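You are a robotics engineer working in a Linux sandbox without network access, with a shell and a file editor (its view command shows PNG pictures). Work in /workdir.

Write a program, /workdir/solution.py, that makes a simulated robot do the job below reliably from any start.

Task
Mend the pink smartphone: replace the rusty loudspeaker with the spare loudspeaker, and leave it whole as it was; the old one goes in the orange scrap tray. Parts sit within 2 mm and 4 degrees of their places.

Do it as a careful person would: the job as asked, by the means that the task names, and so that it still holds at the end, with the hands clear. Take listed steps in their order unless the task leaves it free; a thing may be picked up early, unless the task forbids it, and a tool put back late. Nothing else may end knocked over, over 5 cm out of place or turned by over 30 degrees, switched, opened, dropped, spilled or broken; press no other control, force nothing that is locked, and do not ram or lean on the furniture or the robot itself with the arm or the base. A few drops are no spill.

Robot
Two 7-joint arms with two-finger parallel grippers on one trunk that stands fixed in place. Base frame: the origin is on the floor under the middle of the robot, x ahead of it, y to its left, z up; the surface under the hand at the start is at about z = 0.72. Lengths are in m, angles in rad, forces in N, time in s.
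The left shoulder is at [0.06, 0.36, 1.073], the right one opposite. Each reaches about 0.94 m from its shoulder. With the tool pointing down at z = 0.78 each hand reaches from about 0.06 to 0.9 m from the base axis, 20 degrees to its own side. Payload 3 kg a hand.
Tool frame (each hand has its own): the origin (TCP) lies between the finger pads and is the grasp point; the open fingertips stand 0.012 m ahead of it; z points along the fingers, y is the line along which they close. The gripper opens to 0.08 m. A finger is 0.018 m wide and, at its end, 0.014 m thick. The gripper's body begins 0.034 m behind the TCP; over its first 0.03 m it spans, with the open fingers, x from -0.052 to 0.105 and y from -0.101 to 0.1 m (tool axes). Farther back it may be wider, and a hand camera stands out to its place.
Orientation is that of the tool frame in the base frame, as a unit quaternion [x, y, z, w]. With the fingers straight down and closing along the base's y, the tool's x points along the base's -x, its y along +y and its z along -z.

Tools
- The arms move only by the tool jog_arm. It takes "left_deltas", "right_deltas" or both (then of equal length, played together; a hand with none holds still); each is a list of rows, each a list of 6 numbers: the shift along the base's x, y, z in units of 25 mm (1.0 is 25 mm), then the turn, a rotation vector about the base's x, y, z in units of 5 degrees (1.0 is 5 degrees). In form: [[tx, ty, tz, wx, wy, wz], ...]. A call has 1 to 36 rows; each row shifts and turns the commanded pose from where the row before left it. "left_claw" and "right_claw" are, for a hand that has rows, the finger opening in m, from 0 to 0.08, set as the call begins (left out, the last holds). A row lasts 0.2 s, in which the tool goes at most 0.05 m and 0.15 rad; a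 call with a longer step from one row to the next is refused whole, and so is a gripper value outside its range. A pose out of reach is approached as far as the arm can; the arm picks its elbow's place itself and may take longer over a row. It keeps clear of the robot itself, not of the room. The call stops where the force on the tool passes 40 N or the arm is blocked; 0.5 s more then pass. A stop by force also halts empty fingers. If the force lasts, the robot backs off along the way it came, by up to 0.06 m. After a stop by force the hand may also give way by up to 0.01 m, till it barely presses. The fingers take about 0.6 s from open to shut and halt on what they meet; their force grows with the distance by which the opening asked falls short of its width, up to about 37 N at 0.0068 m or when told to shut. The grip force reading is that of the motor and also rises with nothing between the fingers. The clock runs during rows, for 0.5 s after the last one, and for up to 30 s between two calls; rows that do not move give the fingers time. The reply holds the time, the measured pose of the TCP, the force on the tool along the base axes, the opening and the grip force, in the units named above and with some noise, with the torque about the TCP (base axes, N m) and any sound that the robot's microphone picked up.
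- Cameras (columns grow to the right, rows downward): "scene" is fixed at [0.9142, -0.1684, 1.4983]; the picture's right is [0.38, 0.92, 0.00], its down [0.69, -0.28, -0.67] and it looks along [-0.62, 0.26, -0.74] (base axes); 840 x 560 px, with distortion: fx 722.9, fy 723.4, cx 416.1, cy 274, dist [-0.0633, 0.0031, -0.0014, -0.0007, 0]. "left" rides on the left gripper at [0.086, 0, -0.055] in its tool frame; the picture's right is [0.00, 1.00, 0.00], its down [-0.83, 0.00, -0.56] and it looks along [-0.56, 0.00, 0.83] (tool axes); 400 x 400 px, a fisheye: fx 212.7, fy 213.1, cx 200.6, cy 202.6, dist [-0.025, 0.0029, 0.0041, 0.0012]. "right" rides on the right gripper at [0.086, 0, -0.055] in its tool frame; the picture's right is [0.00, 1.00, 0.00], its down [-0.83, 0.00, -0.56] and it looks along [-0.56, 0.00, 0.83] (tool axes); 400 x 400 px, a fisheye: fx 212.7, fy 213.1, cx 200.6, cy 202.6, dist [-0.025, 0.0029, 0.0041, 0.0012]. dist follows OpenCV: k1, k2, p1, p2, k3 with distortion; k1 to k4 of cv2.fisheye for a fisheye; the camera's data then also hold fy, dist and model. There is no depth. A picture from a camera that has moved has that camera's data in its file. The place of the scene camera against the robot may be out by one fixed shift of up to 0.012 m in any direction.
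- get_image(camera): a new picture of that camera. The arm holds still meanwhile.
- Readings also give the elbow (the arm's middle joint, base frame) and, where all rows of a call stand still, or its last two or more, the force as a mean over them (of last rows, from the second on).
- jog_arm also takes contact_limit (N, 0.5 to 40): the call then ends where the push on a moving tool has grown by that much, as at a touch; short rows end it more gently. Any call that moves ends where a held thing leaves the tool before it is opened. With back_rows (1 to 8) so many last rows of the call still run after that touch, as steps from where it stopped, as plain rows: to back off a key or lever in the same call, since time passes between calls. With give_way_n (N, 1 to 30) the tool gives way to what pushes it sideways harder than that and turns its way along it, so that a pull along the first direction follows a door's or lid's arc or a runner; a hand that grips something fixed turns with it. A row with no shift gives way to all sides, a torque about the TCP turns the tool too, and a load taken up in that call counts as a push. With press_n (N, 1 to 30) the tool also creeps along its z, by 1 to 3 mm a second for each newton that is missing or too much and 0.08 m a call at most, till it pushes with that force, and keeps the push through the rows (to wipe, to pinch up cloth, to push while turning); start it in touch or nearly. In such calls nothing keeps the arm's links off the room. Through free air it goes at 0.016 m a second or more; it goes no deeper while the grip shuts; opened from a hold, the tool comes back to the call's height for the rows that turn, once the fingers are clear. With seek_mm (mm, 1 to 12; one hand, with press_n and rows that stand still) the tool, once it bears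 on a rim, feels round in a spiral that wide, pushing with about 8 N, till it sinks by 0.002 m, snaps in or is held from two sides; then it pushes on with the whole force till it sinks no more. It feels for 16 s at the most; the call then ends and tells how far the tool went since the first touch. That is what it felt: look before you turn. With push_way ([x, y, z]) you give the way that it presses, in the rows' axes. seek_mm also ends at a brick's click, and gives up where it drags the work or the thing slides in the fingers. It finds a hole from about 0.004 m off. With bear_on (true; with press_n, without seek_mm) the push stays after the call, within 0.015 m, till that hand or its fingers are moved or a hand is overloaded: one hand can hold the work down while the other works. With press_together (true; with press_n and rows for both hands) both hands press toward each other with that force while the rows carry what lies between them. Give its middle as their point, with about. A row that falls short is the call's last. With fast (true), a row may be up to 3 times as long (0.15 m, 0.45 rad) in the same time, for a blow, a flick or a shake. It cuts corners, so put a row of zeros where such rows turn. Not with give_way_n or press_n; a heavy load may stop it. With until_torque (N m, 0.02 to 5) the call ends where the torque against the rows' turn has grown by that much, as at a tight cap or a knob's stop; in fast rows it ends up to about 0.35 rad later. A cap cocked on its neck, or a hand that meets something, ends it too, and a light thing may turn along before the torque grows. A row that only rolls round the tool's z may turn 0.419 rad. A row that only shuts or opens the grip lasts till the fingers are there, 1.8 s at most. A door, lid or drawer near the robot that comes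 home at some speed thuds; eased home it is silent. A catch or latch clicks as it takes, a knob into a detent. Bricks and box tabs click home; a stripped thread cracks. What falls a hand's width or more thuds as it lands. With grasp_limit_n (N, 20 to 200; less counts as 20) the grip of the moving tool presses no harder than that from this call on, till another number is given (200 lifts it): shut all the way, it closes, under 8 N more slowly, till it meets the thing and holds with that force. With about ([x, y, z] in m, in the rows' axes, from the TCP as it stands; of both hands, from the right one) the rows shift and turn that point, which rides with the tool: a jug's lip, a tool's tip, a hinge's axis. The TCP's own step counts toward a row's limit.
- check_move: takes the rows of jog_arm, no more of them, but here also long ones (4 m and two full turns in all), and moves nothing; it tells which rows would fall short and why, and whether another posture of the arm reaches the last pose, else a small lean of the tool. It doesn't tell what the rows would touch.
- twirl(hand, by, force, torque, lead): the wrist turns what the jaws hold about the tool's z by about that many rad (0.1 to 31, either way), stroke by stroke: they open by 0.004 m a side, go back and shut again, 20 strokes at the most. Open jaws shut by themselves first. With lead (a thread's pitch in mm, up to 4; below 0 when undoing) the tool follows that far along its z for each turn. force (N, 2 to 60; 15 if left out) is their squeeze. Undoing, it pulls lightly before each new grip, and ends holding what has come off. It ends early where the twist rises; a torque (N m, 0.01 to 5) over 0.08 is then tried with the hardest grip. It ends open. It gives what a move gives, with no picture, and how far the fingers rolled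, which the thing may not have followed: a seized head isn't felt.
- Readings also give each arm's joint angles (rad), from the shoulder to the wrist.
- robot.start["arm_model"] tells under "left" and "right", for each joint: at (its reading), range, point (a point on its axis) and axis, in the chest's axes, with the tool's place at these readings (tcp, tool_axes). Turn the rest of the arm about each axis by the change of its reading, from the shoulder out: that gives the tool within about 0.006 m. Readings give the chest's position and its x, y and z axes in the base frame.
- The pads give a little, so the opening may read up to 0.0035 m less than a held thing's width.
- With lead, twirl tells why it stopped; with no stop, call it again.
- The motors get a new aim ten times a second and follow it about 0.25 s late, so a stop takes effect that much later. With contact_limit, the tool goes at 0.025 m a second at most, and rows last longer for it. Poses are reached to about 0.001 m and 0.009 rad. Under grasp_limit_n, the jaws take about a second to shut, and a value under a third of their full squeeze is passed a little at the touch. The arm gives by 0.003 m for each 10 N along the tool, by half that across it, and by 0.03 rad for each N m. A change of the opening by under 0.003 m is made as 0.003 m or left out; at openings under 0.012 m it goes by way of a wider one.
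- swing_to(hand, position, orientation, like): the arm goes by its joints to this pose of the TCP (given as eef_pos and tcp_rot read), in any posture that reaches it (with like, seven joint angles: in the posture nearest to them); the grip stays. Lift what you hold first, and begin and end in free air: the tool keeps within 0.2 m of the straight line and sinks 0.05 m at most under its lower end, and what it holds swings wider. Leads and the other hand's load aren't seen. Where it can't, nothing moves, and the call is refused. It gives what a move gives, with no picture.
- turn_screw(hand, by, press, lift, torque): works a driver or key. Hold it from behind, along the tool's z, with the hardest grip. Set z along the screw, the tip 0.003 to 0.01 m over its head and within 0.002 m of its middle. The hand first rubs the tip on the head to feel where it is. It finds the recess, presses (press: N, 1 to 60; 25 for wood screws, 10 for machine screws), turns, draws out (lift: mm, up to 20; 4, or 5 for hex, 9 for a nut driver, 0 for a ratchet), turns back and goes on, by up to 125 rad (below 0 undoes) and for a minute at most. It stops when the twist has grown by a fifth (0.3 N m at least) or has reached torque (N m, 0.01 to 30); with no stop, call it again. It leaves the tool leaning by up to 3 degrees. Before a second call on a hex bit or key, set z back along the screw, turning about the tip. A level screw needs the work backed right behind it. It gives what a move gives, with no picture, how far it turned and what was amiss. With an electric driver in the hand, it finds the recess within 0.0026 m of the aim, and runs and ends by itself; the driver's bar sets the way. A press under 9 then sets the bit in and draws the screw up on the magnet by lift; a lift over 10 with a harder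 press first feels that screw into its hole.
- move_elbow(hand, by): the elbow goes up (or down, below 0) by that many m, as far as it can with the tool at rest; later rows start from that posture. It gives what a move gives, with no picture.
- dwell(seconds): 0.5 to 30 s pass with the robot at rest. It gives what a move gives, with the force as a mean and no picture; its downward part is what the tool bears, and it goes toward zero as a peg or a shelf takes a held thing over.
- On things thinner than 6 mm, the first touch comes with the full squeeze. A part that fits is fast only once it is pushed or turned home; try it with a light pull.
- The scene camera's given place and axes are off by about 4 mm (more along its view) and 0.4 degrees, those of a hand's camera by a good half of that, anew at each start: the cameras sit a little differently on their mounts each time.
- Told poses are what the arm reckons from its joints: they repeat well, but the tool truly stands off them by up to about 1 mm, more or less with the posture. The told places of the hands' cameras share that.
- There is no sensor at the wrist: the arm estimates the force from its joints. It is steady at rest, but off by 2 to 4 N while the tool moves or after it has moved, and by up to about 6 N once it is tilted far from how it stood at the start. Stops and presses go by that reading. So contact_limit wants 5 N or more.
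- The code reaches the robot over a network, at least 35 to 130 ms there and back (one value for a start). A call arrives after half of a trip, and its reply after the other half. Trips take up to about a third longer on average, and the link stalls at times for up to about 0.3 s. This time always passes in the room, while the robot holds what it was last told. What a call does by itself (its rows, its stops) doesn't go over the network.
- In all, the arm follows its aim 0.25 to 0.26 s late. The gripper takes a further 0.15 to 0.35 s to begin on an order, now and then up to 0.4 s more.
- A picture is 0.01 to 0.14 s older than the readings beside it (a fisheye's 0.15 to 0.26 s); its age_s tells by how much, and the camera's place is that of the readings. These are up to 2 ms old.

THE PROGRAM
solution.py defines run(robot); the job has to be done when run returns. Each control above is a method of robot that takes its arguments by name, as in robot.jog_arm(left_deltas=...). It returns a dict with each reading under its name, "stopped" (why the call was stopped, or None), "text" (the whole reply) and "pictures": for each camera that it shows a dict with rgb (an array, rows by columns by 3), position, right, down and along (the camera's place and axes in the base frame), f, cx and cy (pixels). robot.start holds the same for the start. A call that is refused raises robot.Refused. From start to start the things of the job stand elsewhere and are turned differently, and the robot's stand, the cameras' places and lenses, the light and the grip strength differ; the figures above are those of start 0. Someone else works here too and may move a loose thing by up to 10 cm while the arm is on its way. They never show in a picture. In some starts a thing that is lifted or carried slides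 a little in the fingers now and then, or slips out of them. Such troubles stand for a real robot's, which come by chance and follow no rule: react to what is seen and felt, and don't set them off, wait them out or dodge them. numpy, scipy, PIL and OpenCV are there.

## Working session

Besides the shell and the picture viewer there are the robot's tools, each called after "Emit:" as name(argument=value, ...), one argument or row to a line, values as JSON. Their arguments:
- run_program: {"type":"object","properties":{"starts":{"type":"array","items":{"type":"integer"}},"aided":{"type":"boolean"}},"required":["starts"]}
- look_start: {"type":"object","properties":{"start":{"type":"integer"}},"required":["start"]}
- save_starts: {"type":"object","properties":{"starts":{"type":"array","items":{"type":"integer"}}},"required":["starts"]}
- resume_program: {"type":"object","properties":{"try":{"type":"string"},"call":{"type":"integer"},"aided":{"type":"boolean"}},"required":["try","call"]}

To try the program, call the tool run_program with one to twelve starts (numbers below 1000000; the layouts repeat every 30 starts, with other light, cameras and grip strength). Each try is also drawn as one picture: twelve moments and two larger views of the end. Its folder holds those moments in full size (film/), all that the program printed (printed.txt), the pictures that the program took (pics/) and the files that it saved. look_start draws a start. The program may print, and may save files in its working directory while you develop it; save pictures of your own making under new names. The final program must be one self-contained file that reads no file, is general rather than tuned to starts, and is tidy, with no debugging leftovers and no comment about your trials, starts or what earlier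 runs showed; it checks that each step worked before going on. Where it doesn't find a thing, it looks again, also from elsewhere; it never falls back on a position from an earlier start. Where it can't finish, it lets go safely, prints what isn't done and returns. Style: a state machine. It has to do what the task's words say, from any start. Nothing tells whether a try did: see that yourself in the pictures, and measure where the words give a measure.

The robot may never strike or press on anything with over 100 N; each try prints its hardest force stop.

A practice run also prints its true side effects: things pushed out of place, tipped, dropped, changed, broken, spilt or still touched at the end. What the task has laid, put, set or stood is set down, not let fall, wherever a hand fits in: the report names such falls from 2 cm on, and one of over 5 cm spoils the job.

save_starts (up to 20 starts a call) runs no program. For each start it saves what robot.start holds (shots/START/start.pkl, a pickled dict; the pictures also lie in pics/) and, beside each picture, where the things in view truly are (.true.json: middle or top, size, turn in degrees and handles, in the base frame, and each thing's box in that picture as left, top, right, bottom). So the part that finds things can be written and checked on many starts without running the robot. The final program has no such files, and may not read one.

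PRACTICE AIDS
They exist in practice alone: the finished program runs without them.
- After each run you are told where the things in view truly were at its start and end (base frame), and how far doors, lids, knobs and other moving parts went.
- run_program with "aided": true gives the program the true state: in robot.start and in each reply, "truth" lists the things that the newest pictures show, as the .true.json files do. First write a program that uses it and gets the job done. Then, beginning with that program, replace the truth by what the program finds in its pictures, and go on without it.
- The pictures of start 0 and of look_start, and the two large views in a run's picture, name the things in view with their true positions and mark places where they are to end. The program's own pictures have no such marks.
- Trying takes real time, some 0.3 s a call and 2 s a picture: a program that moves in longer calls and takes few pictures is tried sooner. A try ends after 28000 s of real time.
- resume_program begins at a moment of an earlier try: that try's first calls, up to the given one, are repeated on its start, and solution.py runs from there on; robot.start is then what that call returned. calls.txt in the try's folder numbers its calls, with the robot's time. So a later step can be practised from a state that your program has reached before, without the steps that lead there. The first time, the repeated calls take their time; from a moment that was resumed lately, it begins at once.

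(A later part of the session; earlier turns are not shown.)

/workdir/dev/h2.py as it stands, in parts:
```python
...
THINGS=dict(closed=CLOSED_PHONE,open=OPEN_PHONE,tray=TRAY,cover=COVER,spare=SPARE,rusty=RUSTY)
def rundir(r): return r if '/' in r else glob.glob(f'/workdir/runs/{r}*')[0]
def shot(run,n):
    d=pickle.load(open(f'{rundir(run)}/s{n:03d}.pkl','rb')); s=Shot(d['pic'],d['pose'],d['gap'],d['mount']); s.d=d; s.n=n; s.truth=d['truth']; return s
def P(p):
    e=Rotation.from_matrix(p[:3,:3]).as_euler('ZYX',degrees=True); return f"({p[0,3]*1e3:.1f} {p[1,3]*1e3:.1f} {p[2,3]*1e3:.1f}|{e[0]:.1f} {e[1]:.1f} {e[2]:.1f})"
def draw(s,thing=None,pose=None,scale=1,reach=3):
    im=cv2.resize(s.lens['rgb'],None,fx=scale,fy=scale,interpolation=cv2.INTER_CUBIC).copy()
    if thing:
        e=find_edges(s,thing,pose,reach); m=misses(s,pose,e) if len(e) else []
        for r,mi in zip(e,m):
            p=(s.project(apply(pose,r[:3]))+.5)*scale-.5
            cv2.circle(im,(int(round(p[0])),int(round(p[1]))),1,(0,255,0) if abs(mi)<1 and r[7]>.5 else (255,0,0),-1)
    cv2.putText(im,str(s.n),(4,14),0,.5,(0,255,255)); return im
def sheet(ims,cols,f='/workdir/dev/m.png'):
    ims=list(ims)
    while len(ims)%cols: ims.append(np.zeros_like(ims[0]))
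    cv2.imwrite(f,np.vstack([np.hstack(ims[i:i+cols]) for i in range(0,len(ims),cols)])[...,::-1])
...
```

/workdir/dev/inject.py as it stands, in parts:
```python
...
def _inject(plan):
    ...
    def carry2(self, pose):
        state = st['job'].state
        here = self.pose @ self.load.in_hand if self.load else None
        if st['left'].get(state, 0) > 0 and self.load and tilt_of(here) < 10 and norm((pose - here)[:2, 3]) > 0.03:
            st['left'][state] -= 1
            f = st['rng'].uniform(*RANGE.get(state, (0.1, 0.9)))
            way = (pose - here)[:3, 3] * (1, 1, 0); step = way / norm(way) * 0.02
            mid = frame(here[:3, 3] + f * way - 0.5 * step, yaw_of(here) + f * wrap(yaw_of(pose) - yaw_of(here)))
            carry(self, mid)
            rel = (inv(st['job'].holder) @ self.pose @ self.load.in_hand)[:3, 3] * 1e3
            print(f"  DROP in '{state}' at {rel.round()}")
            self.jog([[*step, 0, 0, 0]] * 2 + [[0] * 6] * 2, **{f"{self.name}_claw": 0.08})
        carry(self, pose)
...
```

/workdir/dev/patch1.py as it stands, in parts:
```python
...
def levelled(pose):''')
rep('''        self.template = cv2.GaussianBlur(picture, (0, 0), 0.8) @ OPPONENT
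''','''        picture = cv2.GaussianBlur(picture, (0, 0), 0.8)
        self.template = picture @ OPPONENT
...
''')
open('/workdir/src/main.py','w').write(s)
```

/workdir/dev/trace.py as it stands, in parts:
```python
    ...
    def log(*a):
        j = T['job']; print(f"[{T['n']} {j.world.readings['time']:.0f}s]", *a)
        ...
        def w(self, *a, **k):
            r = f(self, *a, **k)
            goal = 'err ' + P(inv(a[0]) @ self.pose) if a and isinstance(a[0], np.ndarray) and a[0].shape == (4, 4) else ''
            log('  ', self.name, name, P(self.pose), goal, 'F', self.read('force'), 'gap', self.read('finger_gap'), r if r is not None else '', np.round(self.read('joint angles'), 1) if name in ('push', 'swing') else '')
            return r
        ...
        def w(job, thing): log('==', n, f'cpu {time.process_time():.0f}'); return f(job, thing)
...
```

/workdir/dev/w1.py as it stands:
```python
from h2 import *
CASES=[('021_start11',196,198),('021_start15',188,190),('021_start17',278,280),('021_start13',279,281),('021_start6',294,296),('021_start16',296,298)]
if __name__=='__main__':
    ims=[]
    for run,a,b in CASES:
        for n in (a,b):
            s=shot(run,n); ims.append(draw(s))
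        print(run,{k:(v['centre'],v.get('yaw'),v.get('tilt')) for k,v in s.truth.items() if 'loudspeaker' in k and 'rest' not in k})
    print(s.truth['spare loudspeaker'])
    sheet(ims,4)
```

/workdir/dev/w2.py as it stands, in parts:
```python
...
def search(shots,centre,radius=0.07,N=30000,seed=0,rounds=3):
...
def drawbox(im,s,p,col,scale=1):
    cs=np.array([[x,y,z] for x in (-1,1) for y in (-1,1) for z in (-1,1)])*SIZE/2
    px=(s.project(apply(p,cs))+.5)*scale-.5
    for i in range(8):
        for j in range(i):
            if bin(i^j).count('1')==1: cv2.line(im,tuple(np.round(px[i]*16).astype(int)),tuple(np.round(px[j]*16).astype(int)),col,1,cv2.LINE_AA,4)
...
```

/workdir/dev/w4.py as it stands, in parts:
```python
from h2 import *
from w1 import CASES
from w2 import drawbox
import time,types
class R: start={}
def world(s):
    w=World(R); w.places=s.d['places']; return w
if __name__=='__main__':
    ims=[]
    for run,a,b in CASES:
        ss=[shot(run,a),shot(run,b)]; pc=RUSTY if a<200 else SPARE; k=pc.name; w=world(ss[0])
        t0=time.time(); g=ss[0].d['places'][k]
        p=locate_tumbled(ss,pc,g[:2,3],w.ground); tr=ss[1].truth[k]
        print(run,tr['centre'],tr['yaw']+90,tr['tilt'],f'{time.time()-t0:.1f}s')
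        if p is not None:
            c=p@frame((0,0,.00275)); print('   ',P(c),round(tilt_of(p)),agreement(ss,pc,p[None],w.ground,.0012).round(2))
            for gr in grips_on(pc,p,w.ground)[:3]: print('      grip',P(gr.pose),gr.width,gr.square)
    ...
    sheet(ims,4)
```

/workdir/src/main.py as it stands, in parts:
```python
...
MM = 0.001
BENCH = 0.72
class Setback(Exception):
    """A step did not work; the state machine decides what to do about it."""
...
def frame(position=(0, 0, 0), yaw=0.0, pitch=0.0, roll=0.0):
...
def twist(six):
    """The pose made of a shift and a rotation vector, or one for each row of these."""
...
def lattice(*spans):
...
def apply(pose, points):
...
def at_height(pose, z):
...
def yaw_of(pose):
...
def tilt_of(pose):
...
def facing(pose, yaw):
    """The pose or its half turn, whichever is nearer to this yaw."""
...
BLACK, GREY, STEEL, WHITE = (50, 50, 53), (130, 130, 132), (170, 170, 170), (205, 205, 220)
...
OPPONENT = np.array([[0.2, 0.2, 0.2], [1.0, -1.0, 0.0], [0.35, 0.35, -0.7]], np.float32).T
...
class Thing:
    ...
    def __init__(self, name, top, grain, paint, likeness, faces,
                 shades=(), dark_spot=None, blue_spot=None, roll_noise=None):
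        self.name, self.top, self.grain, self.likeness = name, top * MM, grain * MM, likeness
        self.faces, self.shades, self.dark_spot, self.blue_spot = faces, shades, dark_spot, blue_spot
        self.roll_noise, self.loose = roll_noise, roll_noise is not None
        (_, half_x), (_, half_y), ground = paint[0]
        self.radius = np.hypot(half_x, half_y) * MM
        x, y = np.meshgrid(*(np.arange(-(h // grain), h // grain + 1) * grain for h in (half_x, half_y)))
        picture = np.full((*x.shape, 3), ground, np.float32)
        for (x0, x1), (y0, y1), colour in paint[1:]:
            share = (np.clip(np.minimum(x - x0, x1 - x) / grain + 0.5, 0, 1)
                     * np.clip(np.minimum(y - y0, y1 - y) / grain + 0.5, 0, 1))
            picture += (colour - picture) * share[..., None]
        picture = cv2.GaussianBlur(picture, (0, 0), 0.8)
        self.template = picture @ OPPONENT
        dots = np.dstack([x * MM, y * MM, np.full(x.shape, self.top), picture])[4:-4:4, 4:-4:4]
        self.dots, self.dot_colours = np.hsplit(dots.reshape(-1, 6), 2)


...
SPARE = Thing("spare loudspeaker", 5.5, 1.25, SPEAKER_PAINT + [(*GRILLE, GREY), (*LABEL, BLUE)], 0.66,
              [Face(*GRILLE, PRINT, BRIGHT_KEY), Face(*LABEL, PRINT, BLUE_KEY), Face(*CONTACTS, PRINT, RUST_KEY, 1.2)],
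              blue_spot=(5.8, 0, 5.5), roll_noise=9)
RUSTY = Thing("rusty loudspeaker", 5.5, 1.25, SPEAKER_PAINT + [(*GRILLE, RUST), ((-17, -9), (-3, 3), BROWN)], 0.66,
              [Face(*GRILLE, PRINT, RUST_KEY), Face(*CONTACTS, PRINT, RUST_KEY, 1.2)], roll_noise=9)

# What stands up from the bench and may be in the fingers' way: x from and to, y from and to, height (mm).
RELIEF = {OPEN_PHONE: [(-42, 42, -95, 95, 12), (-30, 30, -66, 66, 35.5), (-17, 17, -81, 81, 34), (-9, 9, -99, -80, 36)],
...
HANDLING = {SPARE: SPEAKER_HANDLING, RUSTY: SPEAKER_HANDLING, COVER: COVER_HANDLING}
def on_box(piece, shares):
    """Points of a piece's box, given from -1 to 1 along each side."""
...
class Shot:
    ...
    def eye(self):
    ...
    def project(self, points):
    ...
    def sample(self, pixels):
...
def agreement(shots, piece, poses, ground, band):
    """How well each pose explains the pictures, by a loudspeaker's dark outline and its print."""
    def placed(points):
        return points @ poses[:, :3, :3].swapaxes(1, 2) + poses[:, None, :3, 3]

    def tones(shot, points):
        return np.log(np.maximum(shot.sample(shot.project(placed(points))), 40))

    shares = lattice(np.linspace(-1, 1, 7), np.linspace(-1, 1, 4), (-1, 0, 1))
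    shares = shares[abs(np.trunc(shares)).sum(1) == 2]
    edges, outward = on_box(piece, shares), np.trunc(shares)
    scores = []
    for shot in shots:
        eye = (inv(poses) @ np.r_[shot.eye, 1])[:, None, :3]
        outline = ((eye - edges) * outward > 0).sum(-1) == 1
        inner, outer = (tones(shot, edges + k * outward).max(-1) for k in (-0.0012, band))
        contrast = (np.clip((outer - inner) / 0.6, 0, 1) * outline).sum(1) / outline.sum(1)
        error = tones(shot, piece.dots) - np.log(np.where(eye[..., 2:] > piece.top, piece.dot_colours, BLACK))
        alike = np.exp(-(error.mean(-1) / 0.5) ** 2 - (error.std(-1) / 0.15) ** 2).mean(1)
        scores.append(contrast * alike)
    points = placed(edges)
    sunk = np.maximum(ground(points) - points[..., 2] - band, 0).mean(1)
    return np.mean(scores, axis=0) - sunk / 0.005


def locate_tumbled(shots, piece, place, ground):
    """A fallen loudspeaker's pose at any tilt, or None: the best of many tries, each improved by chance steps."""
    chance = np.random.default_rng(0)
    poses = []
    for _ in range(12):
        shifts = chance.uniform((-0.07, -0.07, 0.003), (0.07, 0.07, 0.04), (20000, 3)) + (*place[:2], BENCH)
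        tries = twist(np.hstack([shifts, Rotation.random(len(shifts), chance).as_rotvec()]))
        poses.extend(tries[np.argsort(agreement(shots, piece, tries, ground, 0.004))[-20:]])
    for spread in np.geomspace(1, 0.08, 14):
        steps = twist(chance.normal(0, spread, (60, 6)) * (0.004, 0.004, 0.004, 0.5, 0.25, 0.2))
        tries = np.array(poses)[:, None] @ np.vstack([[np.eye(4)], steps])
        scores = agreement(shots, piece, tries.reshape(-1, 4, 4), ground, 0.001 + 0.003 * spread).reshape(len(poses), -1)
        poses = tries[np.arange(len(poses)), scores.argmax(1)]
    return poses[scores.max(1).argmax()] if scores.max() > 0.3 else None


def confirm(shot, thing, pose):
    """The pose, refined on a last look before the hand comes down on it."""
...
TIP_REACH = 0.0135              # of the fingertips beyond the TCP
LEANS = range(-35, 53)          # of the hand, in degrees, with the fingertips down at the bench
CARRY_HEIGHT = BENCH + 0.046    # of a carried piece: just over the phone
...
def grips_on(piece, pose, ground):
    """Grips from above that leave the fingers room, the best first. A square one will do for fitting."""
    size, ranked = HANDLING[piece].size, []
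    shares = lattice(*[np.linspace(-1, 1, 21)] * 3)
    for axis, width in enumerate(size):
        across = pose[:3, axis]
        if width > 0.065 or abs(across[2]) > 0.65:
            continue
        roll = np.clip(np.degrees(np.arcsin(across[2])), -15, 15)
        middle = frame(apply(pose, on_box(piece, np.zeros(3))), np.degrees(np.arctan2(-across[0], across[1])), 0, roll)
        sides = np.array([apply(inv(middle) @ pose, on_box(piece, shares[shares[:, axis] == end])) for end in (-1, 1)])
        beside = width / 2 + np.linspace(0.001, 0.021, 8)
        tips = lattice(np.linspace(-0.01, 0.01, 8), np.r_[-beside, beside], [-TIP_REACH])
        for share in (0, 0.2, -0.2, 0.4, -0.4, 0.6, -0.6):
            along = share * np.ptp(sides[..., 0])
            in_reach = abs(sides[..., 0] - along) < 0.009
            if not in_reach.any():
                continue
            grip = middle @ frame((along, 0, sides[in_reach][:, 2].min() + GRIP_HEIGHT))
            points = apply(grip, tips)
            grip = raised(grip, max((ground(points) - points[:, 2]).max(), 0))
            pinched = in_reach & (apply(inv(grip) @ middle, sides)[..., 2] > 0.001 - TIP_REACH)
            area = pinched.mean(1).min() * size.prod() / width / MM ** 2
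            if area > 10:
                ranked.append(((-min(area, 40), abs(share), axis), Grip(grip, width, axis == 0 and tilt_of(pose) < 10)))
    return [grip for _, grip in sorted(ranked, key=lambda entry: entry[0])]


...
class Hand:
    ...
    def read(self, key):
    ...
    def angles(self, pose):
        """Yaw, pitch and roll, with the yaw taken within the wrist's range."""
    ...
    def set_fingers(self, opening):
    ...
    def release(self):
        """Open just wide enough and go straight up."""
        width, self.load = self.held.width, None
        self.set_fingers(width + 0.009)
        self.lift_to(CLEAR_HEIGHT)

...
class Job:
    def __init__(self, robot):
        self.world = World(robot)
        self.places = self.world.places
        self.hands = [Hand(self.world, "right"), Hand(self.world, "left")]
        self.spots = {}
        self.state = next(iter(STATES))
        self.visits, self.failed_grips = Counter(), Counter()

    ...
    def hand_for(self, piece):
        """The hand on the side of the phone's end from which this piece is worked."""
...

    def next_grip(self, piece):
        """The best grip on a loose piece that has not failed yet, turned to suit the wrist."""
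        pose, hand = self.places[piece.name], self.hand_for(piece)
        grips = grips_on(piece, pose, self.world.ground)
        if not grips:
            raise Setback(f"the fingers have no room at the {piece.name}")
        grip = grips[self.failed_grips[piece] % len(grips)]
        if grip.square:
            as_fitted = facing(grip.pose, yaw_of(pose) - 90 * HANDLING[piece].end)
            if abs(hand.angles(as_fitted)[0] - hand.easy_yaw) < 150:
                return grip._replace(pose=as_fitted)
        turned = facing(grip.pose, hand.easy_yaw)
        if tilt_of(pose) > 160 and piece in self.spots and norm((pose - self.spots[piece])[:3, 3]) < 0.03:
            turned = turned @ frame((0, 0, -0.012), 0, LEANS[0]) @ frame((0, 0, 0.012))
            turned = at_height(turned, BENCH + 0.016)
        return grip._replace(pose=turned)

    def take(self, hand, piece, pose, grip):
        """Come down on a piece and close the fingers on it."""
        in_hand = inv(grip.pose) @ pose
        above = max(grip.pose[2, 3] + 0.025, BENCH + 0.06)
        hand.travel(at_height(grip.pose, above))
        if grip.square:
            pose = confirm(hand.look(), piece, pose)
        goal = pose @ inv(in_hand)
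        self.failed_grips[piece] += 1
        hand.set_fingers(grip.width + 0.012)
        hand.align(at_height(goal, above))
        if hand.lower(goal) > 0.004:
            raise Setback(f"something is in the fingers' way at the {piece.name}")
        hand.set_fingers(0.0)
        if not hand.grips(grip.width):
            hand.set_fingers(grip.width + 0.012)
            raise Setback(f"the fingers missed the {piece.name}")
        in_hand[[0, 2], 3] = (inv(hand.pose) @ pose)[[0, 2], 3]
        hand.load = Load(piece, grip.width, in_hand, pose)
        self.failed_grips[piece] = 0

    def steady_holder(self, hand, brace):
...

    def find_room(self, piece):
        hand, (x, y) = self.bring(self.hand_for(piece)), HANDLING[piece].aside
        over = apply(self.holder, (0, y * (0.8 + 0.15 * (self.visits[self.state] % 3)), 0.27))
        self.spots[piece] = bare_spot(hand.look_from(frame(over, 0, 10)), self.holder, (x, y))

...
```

```bash
cd /workdir; cat > dev/ed.py <<'E'
F='/workdir/src/main.py'
s=open(F).read()
def rep(a,b,n=1):
    global s
    assert s.count(a)==n,(s.count(a),a)
    s=s.replace(a,b); open(F,'w').write(s)
def between(a,b,new):
    global s
    assert s.count(a)==1,(s.count(a),a)
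    i=s.index(a); j=s.index(b,i); s=s[:i]+new+s[j:]; open(F,'w').write(s)
E
cd dev; python3 - <<'E'
from ed import *
rep('''LEANS = range''','''FINGER_ROOM = 0.009             # how much wider than a piece the fingers open round it
LEANS = range''')
rep("self.set_fingers(width + 0.009)","self.set_fingers(width + FINGER_ROOM)")
rep("hand.set_fingers(grip.width + 0.012)","hand.set_fingers(grip.width + FINGER_ROOM)",2)
rep("        roll = np.clip(np.degrees(np.arcsin(across[2])), -15, 15)\n",
    "        slope = np.degrees(np.arcsin(across[2]))\n        roll = np.clip(slope, -15, 15) * (abs(slope) > (2.5 if width > 0.03 else 12))\n")
rep("np.linspace(0.001, 0.021, 8)","np.linspace(0.001, FINGER_ROOM / 2 + 0.0145, 8)")
rep("""        for share in (0, 0.2, -0.2, 0.4, -0.4, 0.6, -0.6):
            along = share * np.ptp(sides[..., 0])
""","""        for share in (0, 0.15, -0.15, 0.3, -0.3, 0.45, -0.45):
            along = share * (np.ptp(sides[..., 0]) + 0.01)
""")
rep("""            if not in_reach.any():
                continue
""","")
rep("self.visits, self.failed_grips = Counter(), Counter()","self.visits, self.failed_grips = Counter(), {piece: [] for piece in HANDLING}")
between("    def next_grip(self, piece):","    def take(",'''    def over_on_spot(self, piece):
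        """Whether a piece lies on its edge or face down on its bare spot."""
        pose = self.places.get(piece.name)
        return piece in self.spots and norm((pose - self.spots[piece])[:3, 3]) < 0.03 and tilt_of(pose) > 60

    def next_grip(self, piece):
        """The best grip on a loose piece that is least like those that failed, turned to suit the wrist."""
        def failures(grip):
            apart = [norm((grip.pose - failed.pose)[:2, 3]) for failed in self.failed_grips[piece]
                     if failed.width == grip.width]
            return sum(distance < 0.003 for distance in apart), len(apart)

        pose, hand = self.places[piece.name], self.hand_for(piece)
        grip = min(grips_on(piece, pose, self.world.ground), key=failures, default=None)
        if not grip:
            raise Setback(f"the fingers have no room at the {piece.name}")
        as_fitted = facing(grip.pose, yaw_of(pose) - 90 * HANDLING[piece].end)
        if grip.square and abs(hand.angles(as_fitted)[0] - hand.easy_yaw) < 150:
            return grip._replace(pose=as_fitted)
        turned = facing(grip.pose, hand.easy_yaw / 2)
        if tilt_of(pose) > 150 and self.over_on_spot(piece):
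            turned = at_height(turned @ frame(pitch=LEANS[0]) @ frame((0, 0, 0.009)), BENCH + 0.0165)
        return grip._replace(pose=turned)

''')
rep("        self.failed_grips[piece] += 1\n","        self.failed_grips[piece].append(grip)\n")
rep("        self.failed_grips[piece] = 0\n","        self.failed_grips[piece].clear()\n")
rep("""    def find_room(self, piece):
""","""    def find_room(self, piece):
        if self.over_on_spot(piece):
            return
""")
E
cd ..; sed -i 's/mid = frame(here\[:3, 3\] + f \* way - 0.5 \* step, /mid = frame(here[:3, 3] * (1, 1, 0) + (0, 0, BENCH) + f * way - 0.5 * step, /' dev/inject.py; grep -n "mid = " dev/inject.py; cd dev; cat > w5.py <<'E'
from h2 import *
from w4 import world
from concurrent.futures import ProcessPoolExecutor
def job(a):
    run,ns,pc,what,off=a; pc=THINGS[pc]
    ss=[shot(run,n) for n in ns]; w=world(ss[0]); c=w.places['phone']
    place=apply(c,off)[:2] if what!='rest' else np.array(ss[-1].truth['loudspeaker rest']['centre'][:2])
    import main
    p=locate_tumbled(ss,pc,place,w.ground)
    return f"{run} {ns[0]} {pc.name[:5]} {what} "+('none' if p is None else f"{P(inv(c)@p)} {agreement(ss,pc,p[None],w.ground,.0012)[0]:.2f}")+f" true {(apply(inv(c),ss[-1].truth[pc.name]['centre'])*1e3).round()}"
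J=[('023_start13',(284,286,288,291),'spare','rest',0),('023_start13',(340,342,344,347),'spare','bay',(0.03,-0.05,0)),('023_start13',(361,363,365,368),'spare','bay',(0.03,-0.05,0)),
('023_start13',(156,158,160,163),'rusty','pcb',(0,0.05,0)),('023_start17',(210,212,214,217),'rusty','pcb',(0,0.05,0)),('023_start13',(228,230,232,235),'spare','chg',(0.09,-0.13,0)),
('023_start6',(283,285,287,290),'spare','bay',(0,-0.04,0)),('023_start13',(156,158,160,163),'rusty','board',(0.12,0.2,0))]
print(os.cpu_count())
with ProcessPoolExecutor(4) as ex: print('\n'.join(ex.map(job,J)))
E
python3 w5.py
```

```text
20:            mid = frame(here[:3, 3] * (1, 1, 0) + (0, 0, BENCH) + f * way - 0.5 * step, yaw_of(here) + f * wrap(yaw_of(pose) - yaw_of(here)))
2
023_start13 284 spare rest (-81.4 -167.1 14.4|-150.1 -41.7 36.6) 0.44 true [-122. -245.    3.]
023_start13 340 spare bay (-39.3 -3.0 26.1|-86.8 3.6 -73.0) 0.46 true [-128.  -45.    3.]
023_start13 361 spare bay (-39.8 -3.0 26.8|-84.4 3.6 -75.0) 0.44 true [-128.  -45.    3.]
023_start13 156 rusty pcb none true [-40. 166.   7.]
023_start17 210 rusty pcb none true [-31. 181.   7.]
023_start13 228 spare chg (101.9 -110.0 7.9|89.0 1.6 59.0) 0.54 true [ -50. -135.    3.]
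023_start6 283 spare bay (76.1 -123.5 31.6|80.9 9.7 76.6) 0.39 true [ -16. -154.    3.]
023_start13 156 rusty board (146.5 215.3 15.6|15.4 31.9 -156.4) 0.36 true [-40. 166.   7.]
```

```bash
cd /workdir/dev; python3 - <<'E'
from ed import *
between("def locate_tumbled(","def confirm(",'''def locate_tumbled(shots, earlier, piece, place, ground):
    """A fallen loudspeaker's pose at any tilt, or None.

    Many poses near the place are tried and the best improved by chance steps. What looked
    like a loudspeaker in the `earlier` pictures too is something else.
    """
    chance = np.random.default_rng(0)
    poses = []
    for _ in range(12):
        shifts = chance.uniform((-0.07, -0.07, 0.003), (0.07, 0.07, 0.04), (20000, 3)) + (*place[:2], BENCH)
        tries = twist(np.hstack([shifts, Rotation.random(len(shifts), chance).as_rotvec()]))
        poses.extend(tries[np.argsort(agreement(shots, piece, tries, ground, 0.004))[-20:]])
    for spread in np.geomspace(1, 0.08, 14):
        steps = twist(chance.normal(0, spread, (60, 6)) * (0.004, 0.004, 0.004, 0.5, 0.25, 0.2))
        tries = np.array(poses)[:, None] @ np.vstack([[np.eye(4)], steps])
        scores = agreement(shots, piece, tries.reshape(-1, 4, 4), ground, 0.001 + 0.003 * spread).reshape(len(poses), -1)
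        poses = tries[np.arange(len(poses)), scores.argmax(1)]
    scores = scores.max(1) - np.maximum(agreement(earlier, piece, poses, ground, 0.002), 0)
    return poses[scores.argmax()] if scores.max() > 0.0 else None


''')
E
cat > w5.py <<'E'
from h2 import *
from w4 import world
from concurrent.futures import ProcessPoolExecutor
import re
def early(run):
    m=re.search(r'fit phone \[(\d+), (\d+), (\d+), (\d+)\]',open(rundir(run)+'/log.txt').read())
    ss=[shot(run,int(n)) for n in m.groups()]
    return ss
def job(a):
    run,ns,pc,what,off=a; pc=THINGS[pc]
    ss=[shot(run,n) for n in ns]; w=world(ss[0]); c=w.places['phone']; ee=early(run)
    for e in ee: e.mount=ss[0].mount
    place=w.places[pc.name][:2,3] if what=='true' else apply(c,off)[:2] if what!='rest' else np.array(ss[-1].truth['loudspeaker rest']['centre'][:2])
    p=locate_tumbled(ss,ee,pc,place,w.ground)
    return f"{run} {ns[0]} {pc.name[:5]} {what} "+('none' if p is None else f"{P(inv(c)@p)} {agreement(ss,pc,p[None],w.ground,.0012)[0]:.2f} - {agreement(ee,pc,p[None],w.ground,.002)[0]:.2f}")+f" true {(apply(inv(c),ss[-1].truth[pc.name]['centre'])*1e3).round()}"
J=[('023_start13',(284,286,288,291),'spare','rest',0),('023_start13',(340,342,344,347),'spare','bay',(0.03,-0.05,0)),
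('023_start13',(156,158,160,163),'rusty','pcb',(0,0.05,0)),('023_start13',(228,230,232,235),'spare','chg',(0.09,-0.13,0)),
('023_start6',(283,285,287,290),'spare','bay',(0,-0.04,0)),('023_start13',(156,158,160,163),'rusty','board',(0.12,0.2,0)),
('023_start13',(205,207,209,212),'spare','true',0),('023_start6',(152,154,156,159),'rusty','true',0),('023_start6',(261,263,265,268),'spare','true',0),
('023_start16',(188,190,192,195),'rusty','true',0),('023_start16',(215,217,219,222),'rusty','true',0),('023_start17',(150,152,154,157),'rusty','true',0)]
if __name__=='__main__':
    with ProcessPoolExecutor(2) as ex: print('\n'.join(ex.map(job,J)))
E
OMP_NUM_THREADS=1 python3 w5.py; python3 - <<'E'
from h2 import *
sheet([draw(shot(r,n)) for r,ns in (('023_start16',(188,190,192,195)),('023_start17',(150,152,154,157))) for n in ns],4)
E
```

```text
023_start13 284 spare rest (-81.4 -167.1 14.4|-150.1 -41.7 36.6) 0.44 - -0.01 true [-122. -245.    3.]
023_start13 340 spare bay (-39.3 -3.0 26.1|-86.8 3.6 -73.0) 0.46 - 0.04 true [-128.  -45.    3.]
023_start13 156 rusty pcb (3.1 46.2 45.6|92.4 -2.0 76.1) 0.29 - 0.02 true [-40. 166.   7.]
023_start13 228 spare chg (97.8 -112.7 11.1|111.9 -19.3 53.6) 0.42 - 0.04 true [ -50. -135.    3.]
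023_start6 283 spare bay (64.0 -110.4 47.7|23.7 46.6 22.7) 0.37 - 0.06 true [ -16. -154.    3.]
023_start13 156 rusty board (146.5 215.3 15.6|15.4 31.9 -156.4) 0.36 - 0.05 true [-40. 166.   7.]
023_start13 205 spare true (-49.9 -133.3 4.8|154.2 0.4 -177.4) 0.59 - 0.00 true [ -50. -135.    3.]
023_start6 152 rusty true (-27.6 120.9 11.3|-146.8 -1.2 -88.3) 0.54 - 0.01 true [-26. 118.  10.]
023_start6 261 spare true (-15.7 -153.1 4.6|-49.3 -0.0 178.9) 0.59 - 0.00 true [ -16. -154.    3.]
023_start16 188 rusty true (-35.0 122.7 10.3|15.3 -0.9 87.4) 0.51 - 0.01 true [-34. 120.  10.]
023_start16 215 rusty true (-34.9 122.9 9.1|14.8 -0.2 90.1) 0.57 - 0.01 true [-34. 120.  10.]
023_start17 150 rusty true (-66.7 65.2 4.5|49.5 -0.2 -179.5) 0.48 - 0.00 true [-67.  66.   3.]
```

View /workdir/dev/m.png

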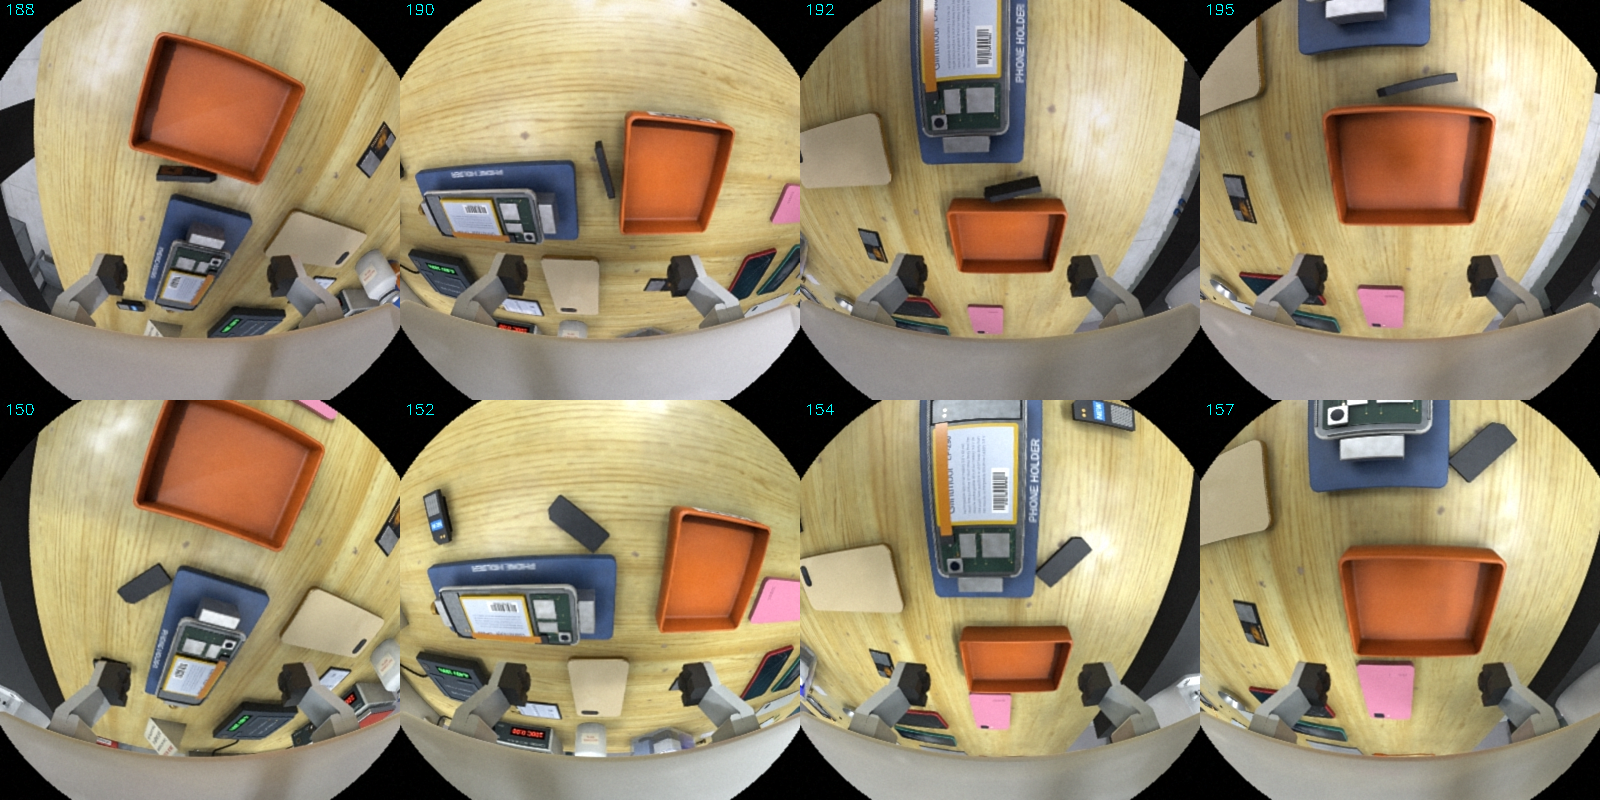

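```bash
cd /workdir/dev; python3 - <<'E'
from ed import *
rep('''def locate_tumbled(shots, earlier, piece, place, ground):
    """A fallen loudspeaker's pose at any tilt, or None.

    Many poses near the place are tried and the best improved by chance steps. What looked
    like a loudspeaker in the `earlier` pictures too is something else.
    """
''','''def locate_tumbled(shots, piece, place, ground):
    """A fallen loudspeaker's pose at any tilt, or None: the best of many tries, improved by chance steps."""
''')
rep('''    scores = scores.max(1) - np.maximum(agreement(earlier, piece, poses, ground, 0.002), 0)
    return poses[scores.argmax()] if scores.max() > 0.0 else None
''','''    return poses[scores.max(1).argmax()] if scores.max() > 0.0 else None
''')
E
cat > w6.py <<'E'
from h2 import *
from w4 import world
import re
def cases(pat='023_*'):
    for d in sorted(glob.glob('/workdir/runs/'+pat)):
        seen=[]
        for m in re.finditer(r'tumbled (\w+) loudspeaker \[(\d+), (\d+), (\d+), (\d+)\] \((\S+) (\S+) (\S+)\|(\S+) (\S+) (\S+)\)',open(d+'/log.txt').read()):
            v=list(map(float,m.groups()[5:])); p=frame(np.array(v[:3])*MM,*v[3:])@frame((0,0,-.00275))
            if any(norm((p-q)[:3,3])<.01 for q in seen) or len(seen)>2: continue
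            seen.append(p); yield d,tuple(map(int,m.groups()[1:5])),m.group(1),p
if __name__=='__main__':
    for d,ns,pc,p in cases():
        out=[]
        for n in ns:
            s=shot(d,n); c=s.sample(s.project(apply(p,THINGS[pc].dots))[None])[0]
            out.append(f"{np.median(c,0).round().astype(int)}{'P' if apply(inv(p),s.eye)[2]>.0055 else ' '}")
        print(d[-7:],pc,round(tilt_of(p)),*out,round(np.percentile(s.rgb.max(-1),75)))
    ss=[shot('023_start13',n) for n in (228,230,232,235)]; c=ss[0].d['places']['phone']; p=c@frame((.1019,-.110,.0079),89,1.6,59)
    print('charger',*[np.median(s.sample(s.project(apply(p,SPARE.dots))[None])[0],0).round() for s in ss])
    ss=[shot('023_start13',n) for n in (340,342,344,347)]; p=c@frame((-.0393,-.003,.0261),-86.8,3.6,-73)
    print('side',*[np.median(s.sample(s.project(apply(p,SPARE.dots))[None])[0],0).round() for s in ss])
E
python3 w6.py
```

```text
start13 rusty 179 [67 68 75]  [49 50 55]  [66 67 74]  [57 57 62]  224
start13 spare 177 [56 57 63]  [62 64 70]  [78 79 86]  [72 74 81]  226
start13 spare 180 [62 64 70]  [58 59 66]  [58 59 65]  [48 49 53]  201
start16 rusty 87 [49 47 51]  [54 53 54]  [24 21 19]P [66 65 63]P 207
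start17 rusty 179 [63 67 72]  [59 63 69]  [83 88 92]  [86 90 96]  199
start17 rusty 177 [67 70 74]  [56 59 64]  [56 59 63]  [60 63 68]  189
_start6 rusty 88 [58 53 51]  [51 50 49]  [27 25 20]P [61 60 60]  186
_start6 rusty 89 [62 60 60]  [55 39 31]  [49 41 39]  [54 50 49]  185
_start6 spare 179 [58 58 59]  [73 73 74]  [60 60 62]  [182 164 119]  204
charger [51. 53. 56.] [41. 45. 51.] [47. 49. 53.] [22. 22. 22.]
side [16. 21. 33.] [21. 24. 26.] [23. 31. 46.] [14. 18. 28.]
```

```bash
cd /workdir/dev; python3 - <<'E'
from ed import *
rep("        return np.log(np.maximum(shot.sample(shot.project(placed(points))), 40))","        return np.log(shot.sample(shot.project(placed(points))) + 12)")
rep("""        error = tones(shot, piece.dots) - np.log(np.where(eye[..., 2:] > piece.top, piece.dot_colours, BLACK))
        alike = np.exp(-(error.mean(-1) / 0.5) ** 2 - (error.std(-1) / 0.15) ** 2).mean(1)
""","""        error = tones(shot, piece.dots) - np.log(np.where(eye[..., 2:] > piece.top, piece.dot_colours, BLACK) + 12)
        error -= np.clip(np.median(error, (1, 2), keepdims=True), -0.6, 0.45)
        alike = np.exp(-(error.mean(-1) / 0.3) ** 2 - (error.std(-1) / 0.14) ** 2).mean(1)
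""")
E
cat > w5.py <<'E'
from h2 import *
from w4 import world
from w1 import CASES
from concurrent.futures import ProcessPoolExecutor
def job(a):
    run,ns,pc,what,off=a; pc=THINGS[pc]
    ss=[shot(run,n) for n in ns]; w=world(ss[0]); c=w.places['phone']
    place=w.places[pc.name][:2,3] if what=='true' else apply(c,off)[:2] if what!='rest' else np.array(ss[-1].truth['loudspeaker rest']['centre'][:2])
    p=locate_tumbled(ss,pc,place,w.ground)
    return f"{run} {ns[0]} {pc.name[:5]} {what} "+('none' if p is None else f"{P(inv(c)@p)} {agreement(ss,pc,p[None],w.ground,.0012)[0]:.2f} {np.round([agreement([s],pc,p[None],w.ground,.0012)[0] for s in ss],2)}")+f" true {(apply(inv(c),ss[-1].truth[pc.name]['centre'])*1e3).round()}"
J=[('023_start13',(284,286,288,291),'spare','rest',0),('023_start13',(340,342,344,347),'spare','bay',(0.03,-0.05,0)),
('023_start13',(156,158,160,163),'rusty','pcb',(0,0.05,0)),('023_start13',(228,230,232,235),'spare','chg',(0.09,-0.13,0)),
('023_start6',(283,285,287,290),'spare','bay',(0,-0.04,0)),('023_start13',(156,158,160,163),'rusty','board',(0.12,0.2,0)),
('023_start13',(205,207,209,212),'spare','true',0),('023_start6',(152,154,156,159),'rusty','true',0),('023_start6',(261,263,265,268),'spare','true',0),
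('023_start16',(188,190,192,195),'rusty','true',0),('023_start17',(150,152,154,157),'rusty','true',0),('021_start17',(278,280),'spare','true',0),('021_start13',(279,281),'spare','true',0)]
if __name__=='__main__':
    with ProcessPoolExecutor(2) as ex: print('\n'.join(ex.map(job,J)))
E
OMP_NUM_THREADS=1 python3 w5.py
```

```text
023_start13 284 spare rest (-81.4 -166.8 14.1|28.8 41.6 -36.1) 0.47 [-0.04  0.73  0.36  0.82] true [-122. -245.    3.]
023_start13 340 spare bay (-4.9 -45.7 41.6|179.7 -2.9 -168.2) 0.51 [0.71 0.44 0.55 0.34] true [-128.  -45.    3.]
023_start13 156 rusty pcb (26.2 45.2 36.2|157.3 -40.7 -165.5) 0.21 [0.14 0.55 0.07 0.07] true [-40. 166.   7.]
023_start13 228 spare chg (102.3 -110.1 7.4|-91.9 -2.0 -58.2) 0.55 [0.62 0.55 0.57 0.45] true [ -50. -135.    3.]
023_start6 283 spare bay (-1.6 -54.2 42.3|-1.2 0.0 -164.5) 0.44 [0.35 0.53 0.44 0.43] true [ -16. -154.    3.]
023_start13 156 rusty board (113.0 189.3 19.6|32.7 44.7 31.0) 0.39 [0.04 0.43 0.41 0.67] true [-40. 166.   7.]
023_start13 205 spare true (-50.2 -133.9 4.8|153.2 0.4 -177.6) 0.78 [0.79 0.94 0.73 0.67] true [ -50. -135.    3.]
023_start6 152 rusty true (-27.9 120.5 11.0|32.0 -0.3 88.3) 0.49 [0.3  0.79 0.26 0.6 ] true [-26. 118.  10.]
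023_start6 261 spare true (-15.5 -153.4 5.3|-48.1 1.6 179.6) 0.73 [0.94 0.98 0.98 0.02] true [ -16. -154.    3.]
023_start16 188 rusty true (-35.3 122.4 10.4|14.8 -3.1 85.2) 0.44 [0.55 0.68 0.25 0.28] true [-34. 120.  10.]
023_start17 150 rusty true (-67.0 64.7 5.5|49.6 -0.7 -173.1) 0.88 [0.95 0.87 0.86 0.86] true [-67.  66.   3.]
021_start17 278 spare true (28.0 3.3 29.0|98.4 -17.6 67.4) 0.54 [0.56 0.52] true [-45. -56.  20.]
021_start13 279 spare true (-56.8 -148.7 27.5|146.1 75.2 -101.6) 0.68 [0.52 0.84] true [ -24. -114.   11.]
```

```bash
cd /workdir/dev; cat > w7.py <<'E'
from h2 import *
import re
pts=np.array([(x,y,5.5) for x in (-23.5,-19,-13,-7,-1,5.8,13,22) for y in (-4.5,4.5)])*MM
def show(s,p,tag):
    c=s.sample(s.project(apply(p,pts))[None])[0].round().astype(int)
    print(tag,' '.join('%d,%d,%d'%tuple(v) for v in c[[0,2,4,7,8,10,11,12,14]]))
for r in ('020_start2','020_start9','020_start14','023_start17','023_start6'):
    L=open(rundir(r)+'/log.txt').read()
    for pc in ('spare','rusty'):
        m=re.search(r'fit %s loudspeaker \[(\d+), (\d+)\] 0125 \((\S+) (\S+) (\S+)\|(\S+) (\S+) (\S+)\).*q=(1|0\.9)'%pc,L)
        if m: v=list(map(float,m.groups()[2:8])); show(shot(r,int(m.group(2))),frame(np.array(v[:3])*MM,*v[3:]),r[-7:]+' '+pc)
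for n in (278,280): show(shot('021_start17',n),frame((.3537,-.0356,.740),.5,-47.4,-.3)@frame((0,0,-.00275)),'lean48       ')
E
python3 w7.py
```

```text
_start2 spare 68,68,66 123,127,130 124,127,130 104,108,113 50,52,57 138,177,229 132,172,226 45,47,51 50,52,53
_start2 rusty 46,43,47 105,65,39 103,65,41 103,63,38 39,41,45 60,64,71 66,70,78 37,39,43 39,42,45
_start9 spare 79,74,67 126,124,121 128,126,123 126,125,122 56,57,59 152,190,235 148,184,228 51,53,56 55,54,54
_start9 rusty 90,66,59 149,91,59 147,90,59 157,95,58 60,57,58 81,81,85 84,85,89 52,51,52 54,52,53
start14 spare 69,68,66 118,120,123 125,127,130 133,134,137 54,55,61 164,211,253 160,205,250 50,54,58 52,54,57
start14 rusty 82,67,63 135,85,60 138,90,65 149,93,61 60,61,67 89,94,102 94,97,108 58,59,64 57,55,59
start17 spare 87,90,89 155,160,161 135,140,143 161,167,169 66,69,76 178,225,254 172,220,254 60,63,70 63,66,70
_start6 spare 60,58,53 120,118,115 117,117,114 140,138,135 54,54,56 157,191,233 145,182,228 51,51,53 54,55,55
lean48        136,129,103 122,124,122 142,146,149 137,142,142 67,71,75 126,182,240 117,170,229 46,63,89 55,59,61
lean48        123,120,104 132,137,136 145,151,152 137,142,141 58,66,76 156,201,247 136,184,238 45,56,73 56,58,62
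```

```bash
cd /workdir/dev; python3 - <<'E'
from ed import *
rep('''        picture = cv2.GaussianBlur(picture, (0, 0), 0.8)
        self.template = picture @ OPPONENT
        dots = np.dstack([x * MM, y * MM, np.full(x.shape, self.top), picture])[4:-4:4, 4:-4:4]
        self.dots, self.dot_colours = np.hsplit(dots.reshape(-1, 6), 2)
''','''        self.template = cv2.GaussianBlur(picture, (0, 0), 0.8) @ OPPONENT
''')
rep('''# What stands up from the bench''','''# The colours along a loudspeaker's printed face; its other faces are black.
SPOTS = (-19, -13, -7, -1, 5.8, 13, 22)
SPOT_COLOURS = {SPARE: [GREY, GREY, GREY, BLACK, (140, 180, 230), BLACK, BLACK],
                RUSTY: [(135, 85, 58)] * 3 + [BLACK, (80, 82, 88), BLACK, BLACK]}

# What stands up from the bench''')
between("    shares = lattice(np.linspace(-1, 1, 7)","    points = placed(edges)",'''    shares = lattice(np.linspace(-1, 1, 7), np.linspace(-1, 1, 4), (-1, 0, 1))
    shares = shares[abs(np.trunc(shares)).sum(1) == 2]
    edges, outward = on_box(piece, shares), np.trunc(shares)
    spots, colours = lattice(SPOTS, (-4.5, 4.5), [4]) * MM, np.tile(SPOT_COLOURS[piece], (2, 1))
    scores = []
    for shot in shots:
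        eye = (inv(poses) @ np.r_[shot.eye, 1])[:, None, :3]
        outline = ((eye - edges) * outward > 0).sum(-1) == 1
        inner, outer = (tones(shot, edges + k * outward).max(-1) for k in (-0.0012, band))
        contrast = (np.clip((outer - inner) / 0.6, 0, 1) * outline).sum(1) / outline.sum(1)
        printed = eye[..., 2] > 0.3 * norm(eye, axis=-1)
        error = tones(shot, spots) - np.log(np.where(printed[..., None], colours, BLACK) + 12)
        error -= np.clip(error.mean((1, 2), keepdims=True), -0.8, 0.45)
        alike = np.exp(-(error.mean(-1) / 0.35) ** 2 - (error.std(-1) / 0.14) ** 2).mean(1)
        scores.append(contrast * alike + 0.5 * printed[:, 0] * alike ** 3)
''')
E
OMP_NUM_THREADS=1 python3 w5.py
```

```text
023_start13 284 spare rest (-77.6 -158.2 11.5|25.9 31.7 -14.5) 0.47 [0.05 0.78 0.23 0.81] true [-122. -245.    3.]
023_start13 340 spare bay (-3.7 -46.4 40.9|-178.7 -1.3 -173.0) 0.50 [0.69 0.44 0.55 0.33] true [-128.  -45.    3.]
023_start13 156 rusty pcb (21.2 61.2 37.8|-10.9 45.6 154.0) 0.27 [0.27 0.48 0.08 0.25] true [-40. 166.   7.]
023_start13 228 spare chg (102.4 -110.4 7.7|89.5 1.2 57.9) 0.56 [0.63 0.58 0.59 0.45] true [ -50. -135.    3.]
023_start6 283 spare bay (-1.7 -54.5 42.1|178.4 0.9 163.8) 0.47 [0.34 0.58 0.44 0.52] true [ -16. -154.    3.]
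023_start13 156 rusty board (115.3 190.3 18.1|-146.7 -44.1 -32.0) 0.40 [0.07 0.52 0.41 0.61] true [-40. 166.   7.]
023_start13 205 spare true (-50.3 -133.9 4.7|153.0 0.3 -178.0) 0.80 [0.8  0.95 0.77 0.67] true [ -50. -135.    3.]
023_start6 152 rusty true (-27.4 120.0 10.2|-147.1 0.5 -84.3) 0.42 [0.16 0.63 0.2  0.7 ] true [-26. 118.  10.]
023_start6 261 spare true (-15.7 -153.3 4.6|-47.4 0.3 178.8) 0.73 [0.94 0.98 0.98 0.03] true [ -16. -154.    3.]
023_start16 188 rusty true (-33.6 116.7 8.9|14.4 -1.8 -93.8) 0.52 [0.61 0.71 0.28 0.5 ] true [-34. 120.  10.]
023_start17 150 rusty true (-66.9 64.8 5.4|49.5 -0.1 -173.5) 0.90 [0.95 0.9  0.86 0.87] true [-67.  66.   3.]
021_start17 278 spare true (-44.3 -56.3 18.2|1.3 -46.1 -1.3) 1.03 [1.03 1.03] true [-45. -56.  20.]
021_start13 279 spare true (-23.7 -114.1 9.2|60.1 -18.2 -6.2) 1.19 [1.25 1.13] true [ -24. -114.   11.]
```

```bash
cd /workdir/dev; cat > w8.py <<'E'
from h2 import *
from w2 import drawbox
ims=[]
for run,ns,c in (('023_start16',(188,190,192,195),frame((.466,.141,.730),15,0,-90)),('023_start6',(152,154,156,159),frame((.3746,.1885,.730),33,0,-90))):
  for n in ns:
    s=shot(run,n); p=c@frame((0,0,-.00275))
    spots=lattice(SPOTS,(-4.5,4.5),[4])*MM
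    col=s.sample(s.project(apply(p,spots))[None])[0].round().astype(int)
    eye=apply(inv(p),s.eye); print(n,round(eye[2]/norm(eye),2),' '.join('%d,%d,%d'%tuple(v) for v in col[[0,2,4,6,7,9,11,13]]))
    im=draw(s,scale=5); drawbox(im,s,c,(0,255,0),5); u,v=(s.project(c[:3,3])*5).astype(int)
    ims.append(np.ascontiguousarray(im[v-150:v+150,u-200:u+200]))
sheet(ims,4)
E
python3 w8.py
```

```text
188 0.46 49,36,29 41,26,20 26,24,25 21,17,17 56,32,17 58,32,17 27,21,20 151,83,50
190 0.11 57,53,55 52,47,49 47,44,46 50,45,40 64,58,51 60,51,45 47,41,38 46,40,37
192 -0.5 64,66,71 54,56,61 50,50,56 37,30,30 26,23,19 23,20,18 21,20,18 21,19,18
195 -0.04 92,93,99 78,78,83 59,58,62 36,33,31 87,88,97 74,75,82 58,58,64 29,27,29
152 0.49 57,41,31 53,38,27 30,26,22 116,63,39 66,37,17 67,37,17 34,28,26 137,56,16
154 0.3 54,42,35 49,38,32 39,34,32 33,24,19 72,46,27 61,37,20 34,27,21 27,18,12
156 -0.37 57,57,58 53,52,54 51,51,53 38,31,29 25,23,20 25,22,18 29,26,22 31,28,25
159 0.08 74,72,72 66,65,64 54,53,53 26,20,18 71,68,66 66,61,58 53,51,49 28,22,18
```

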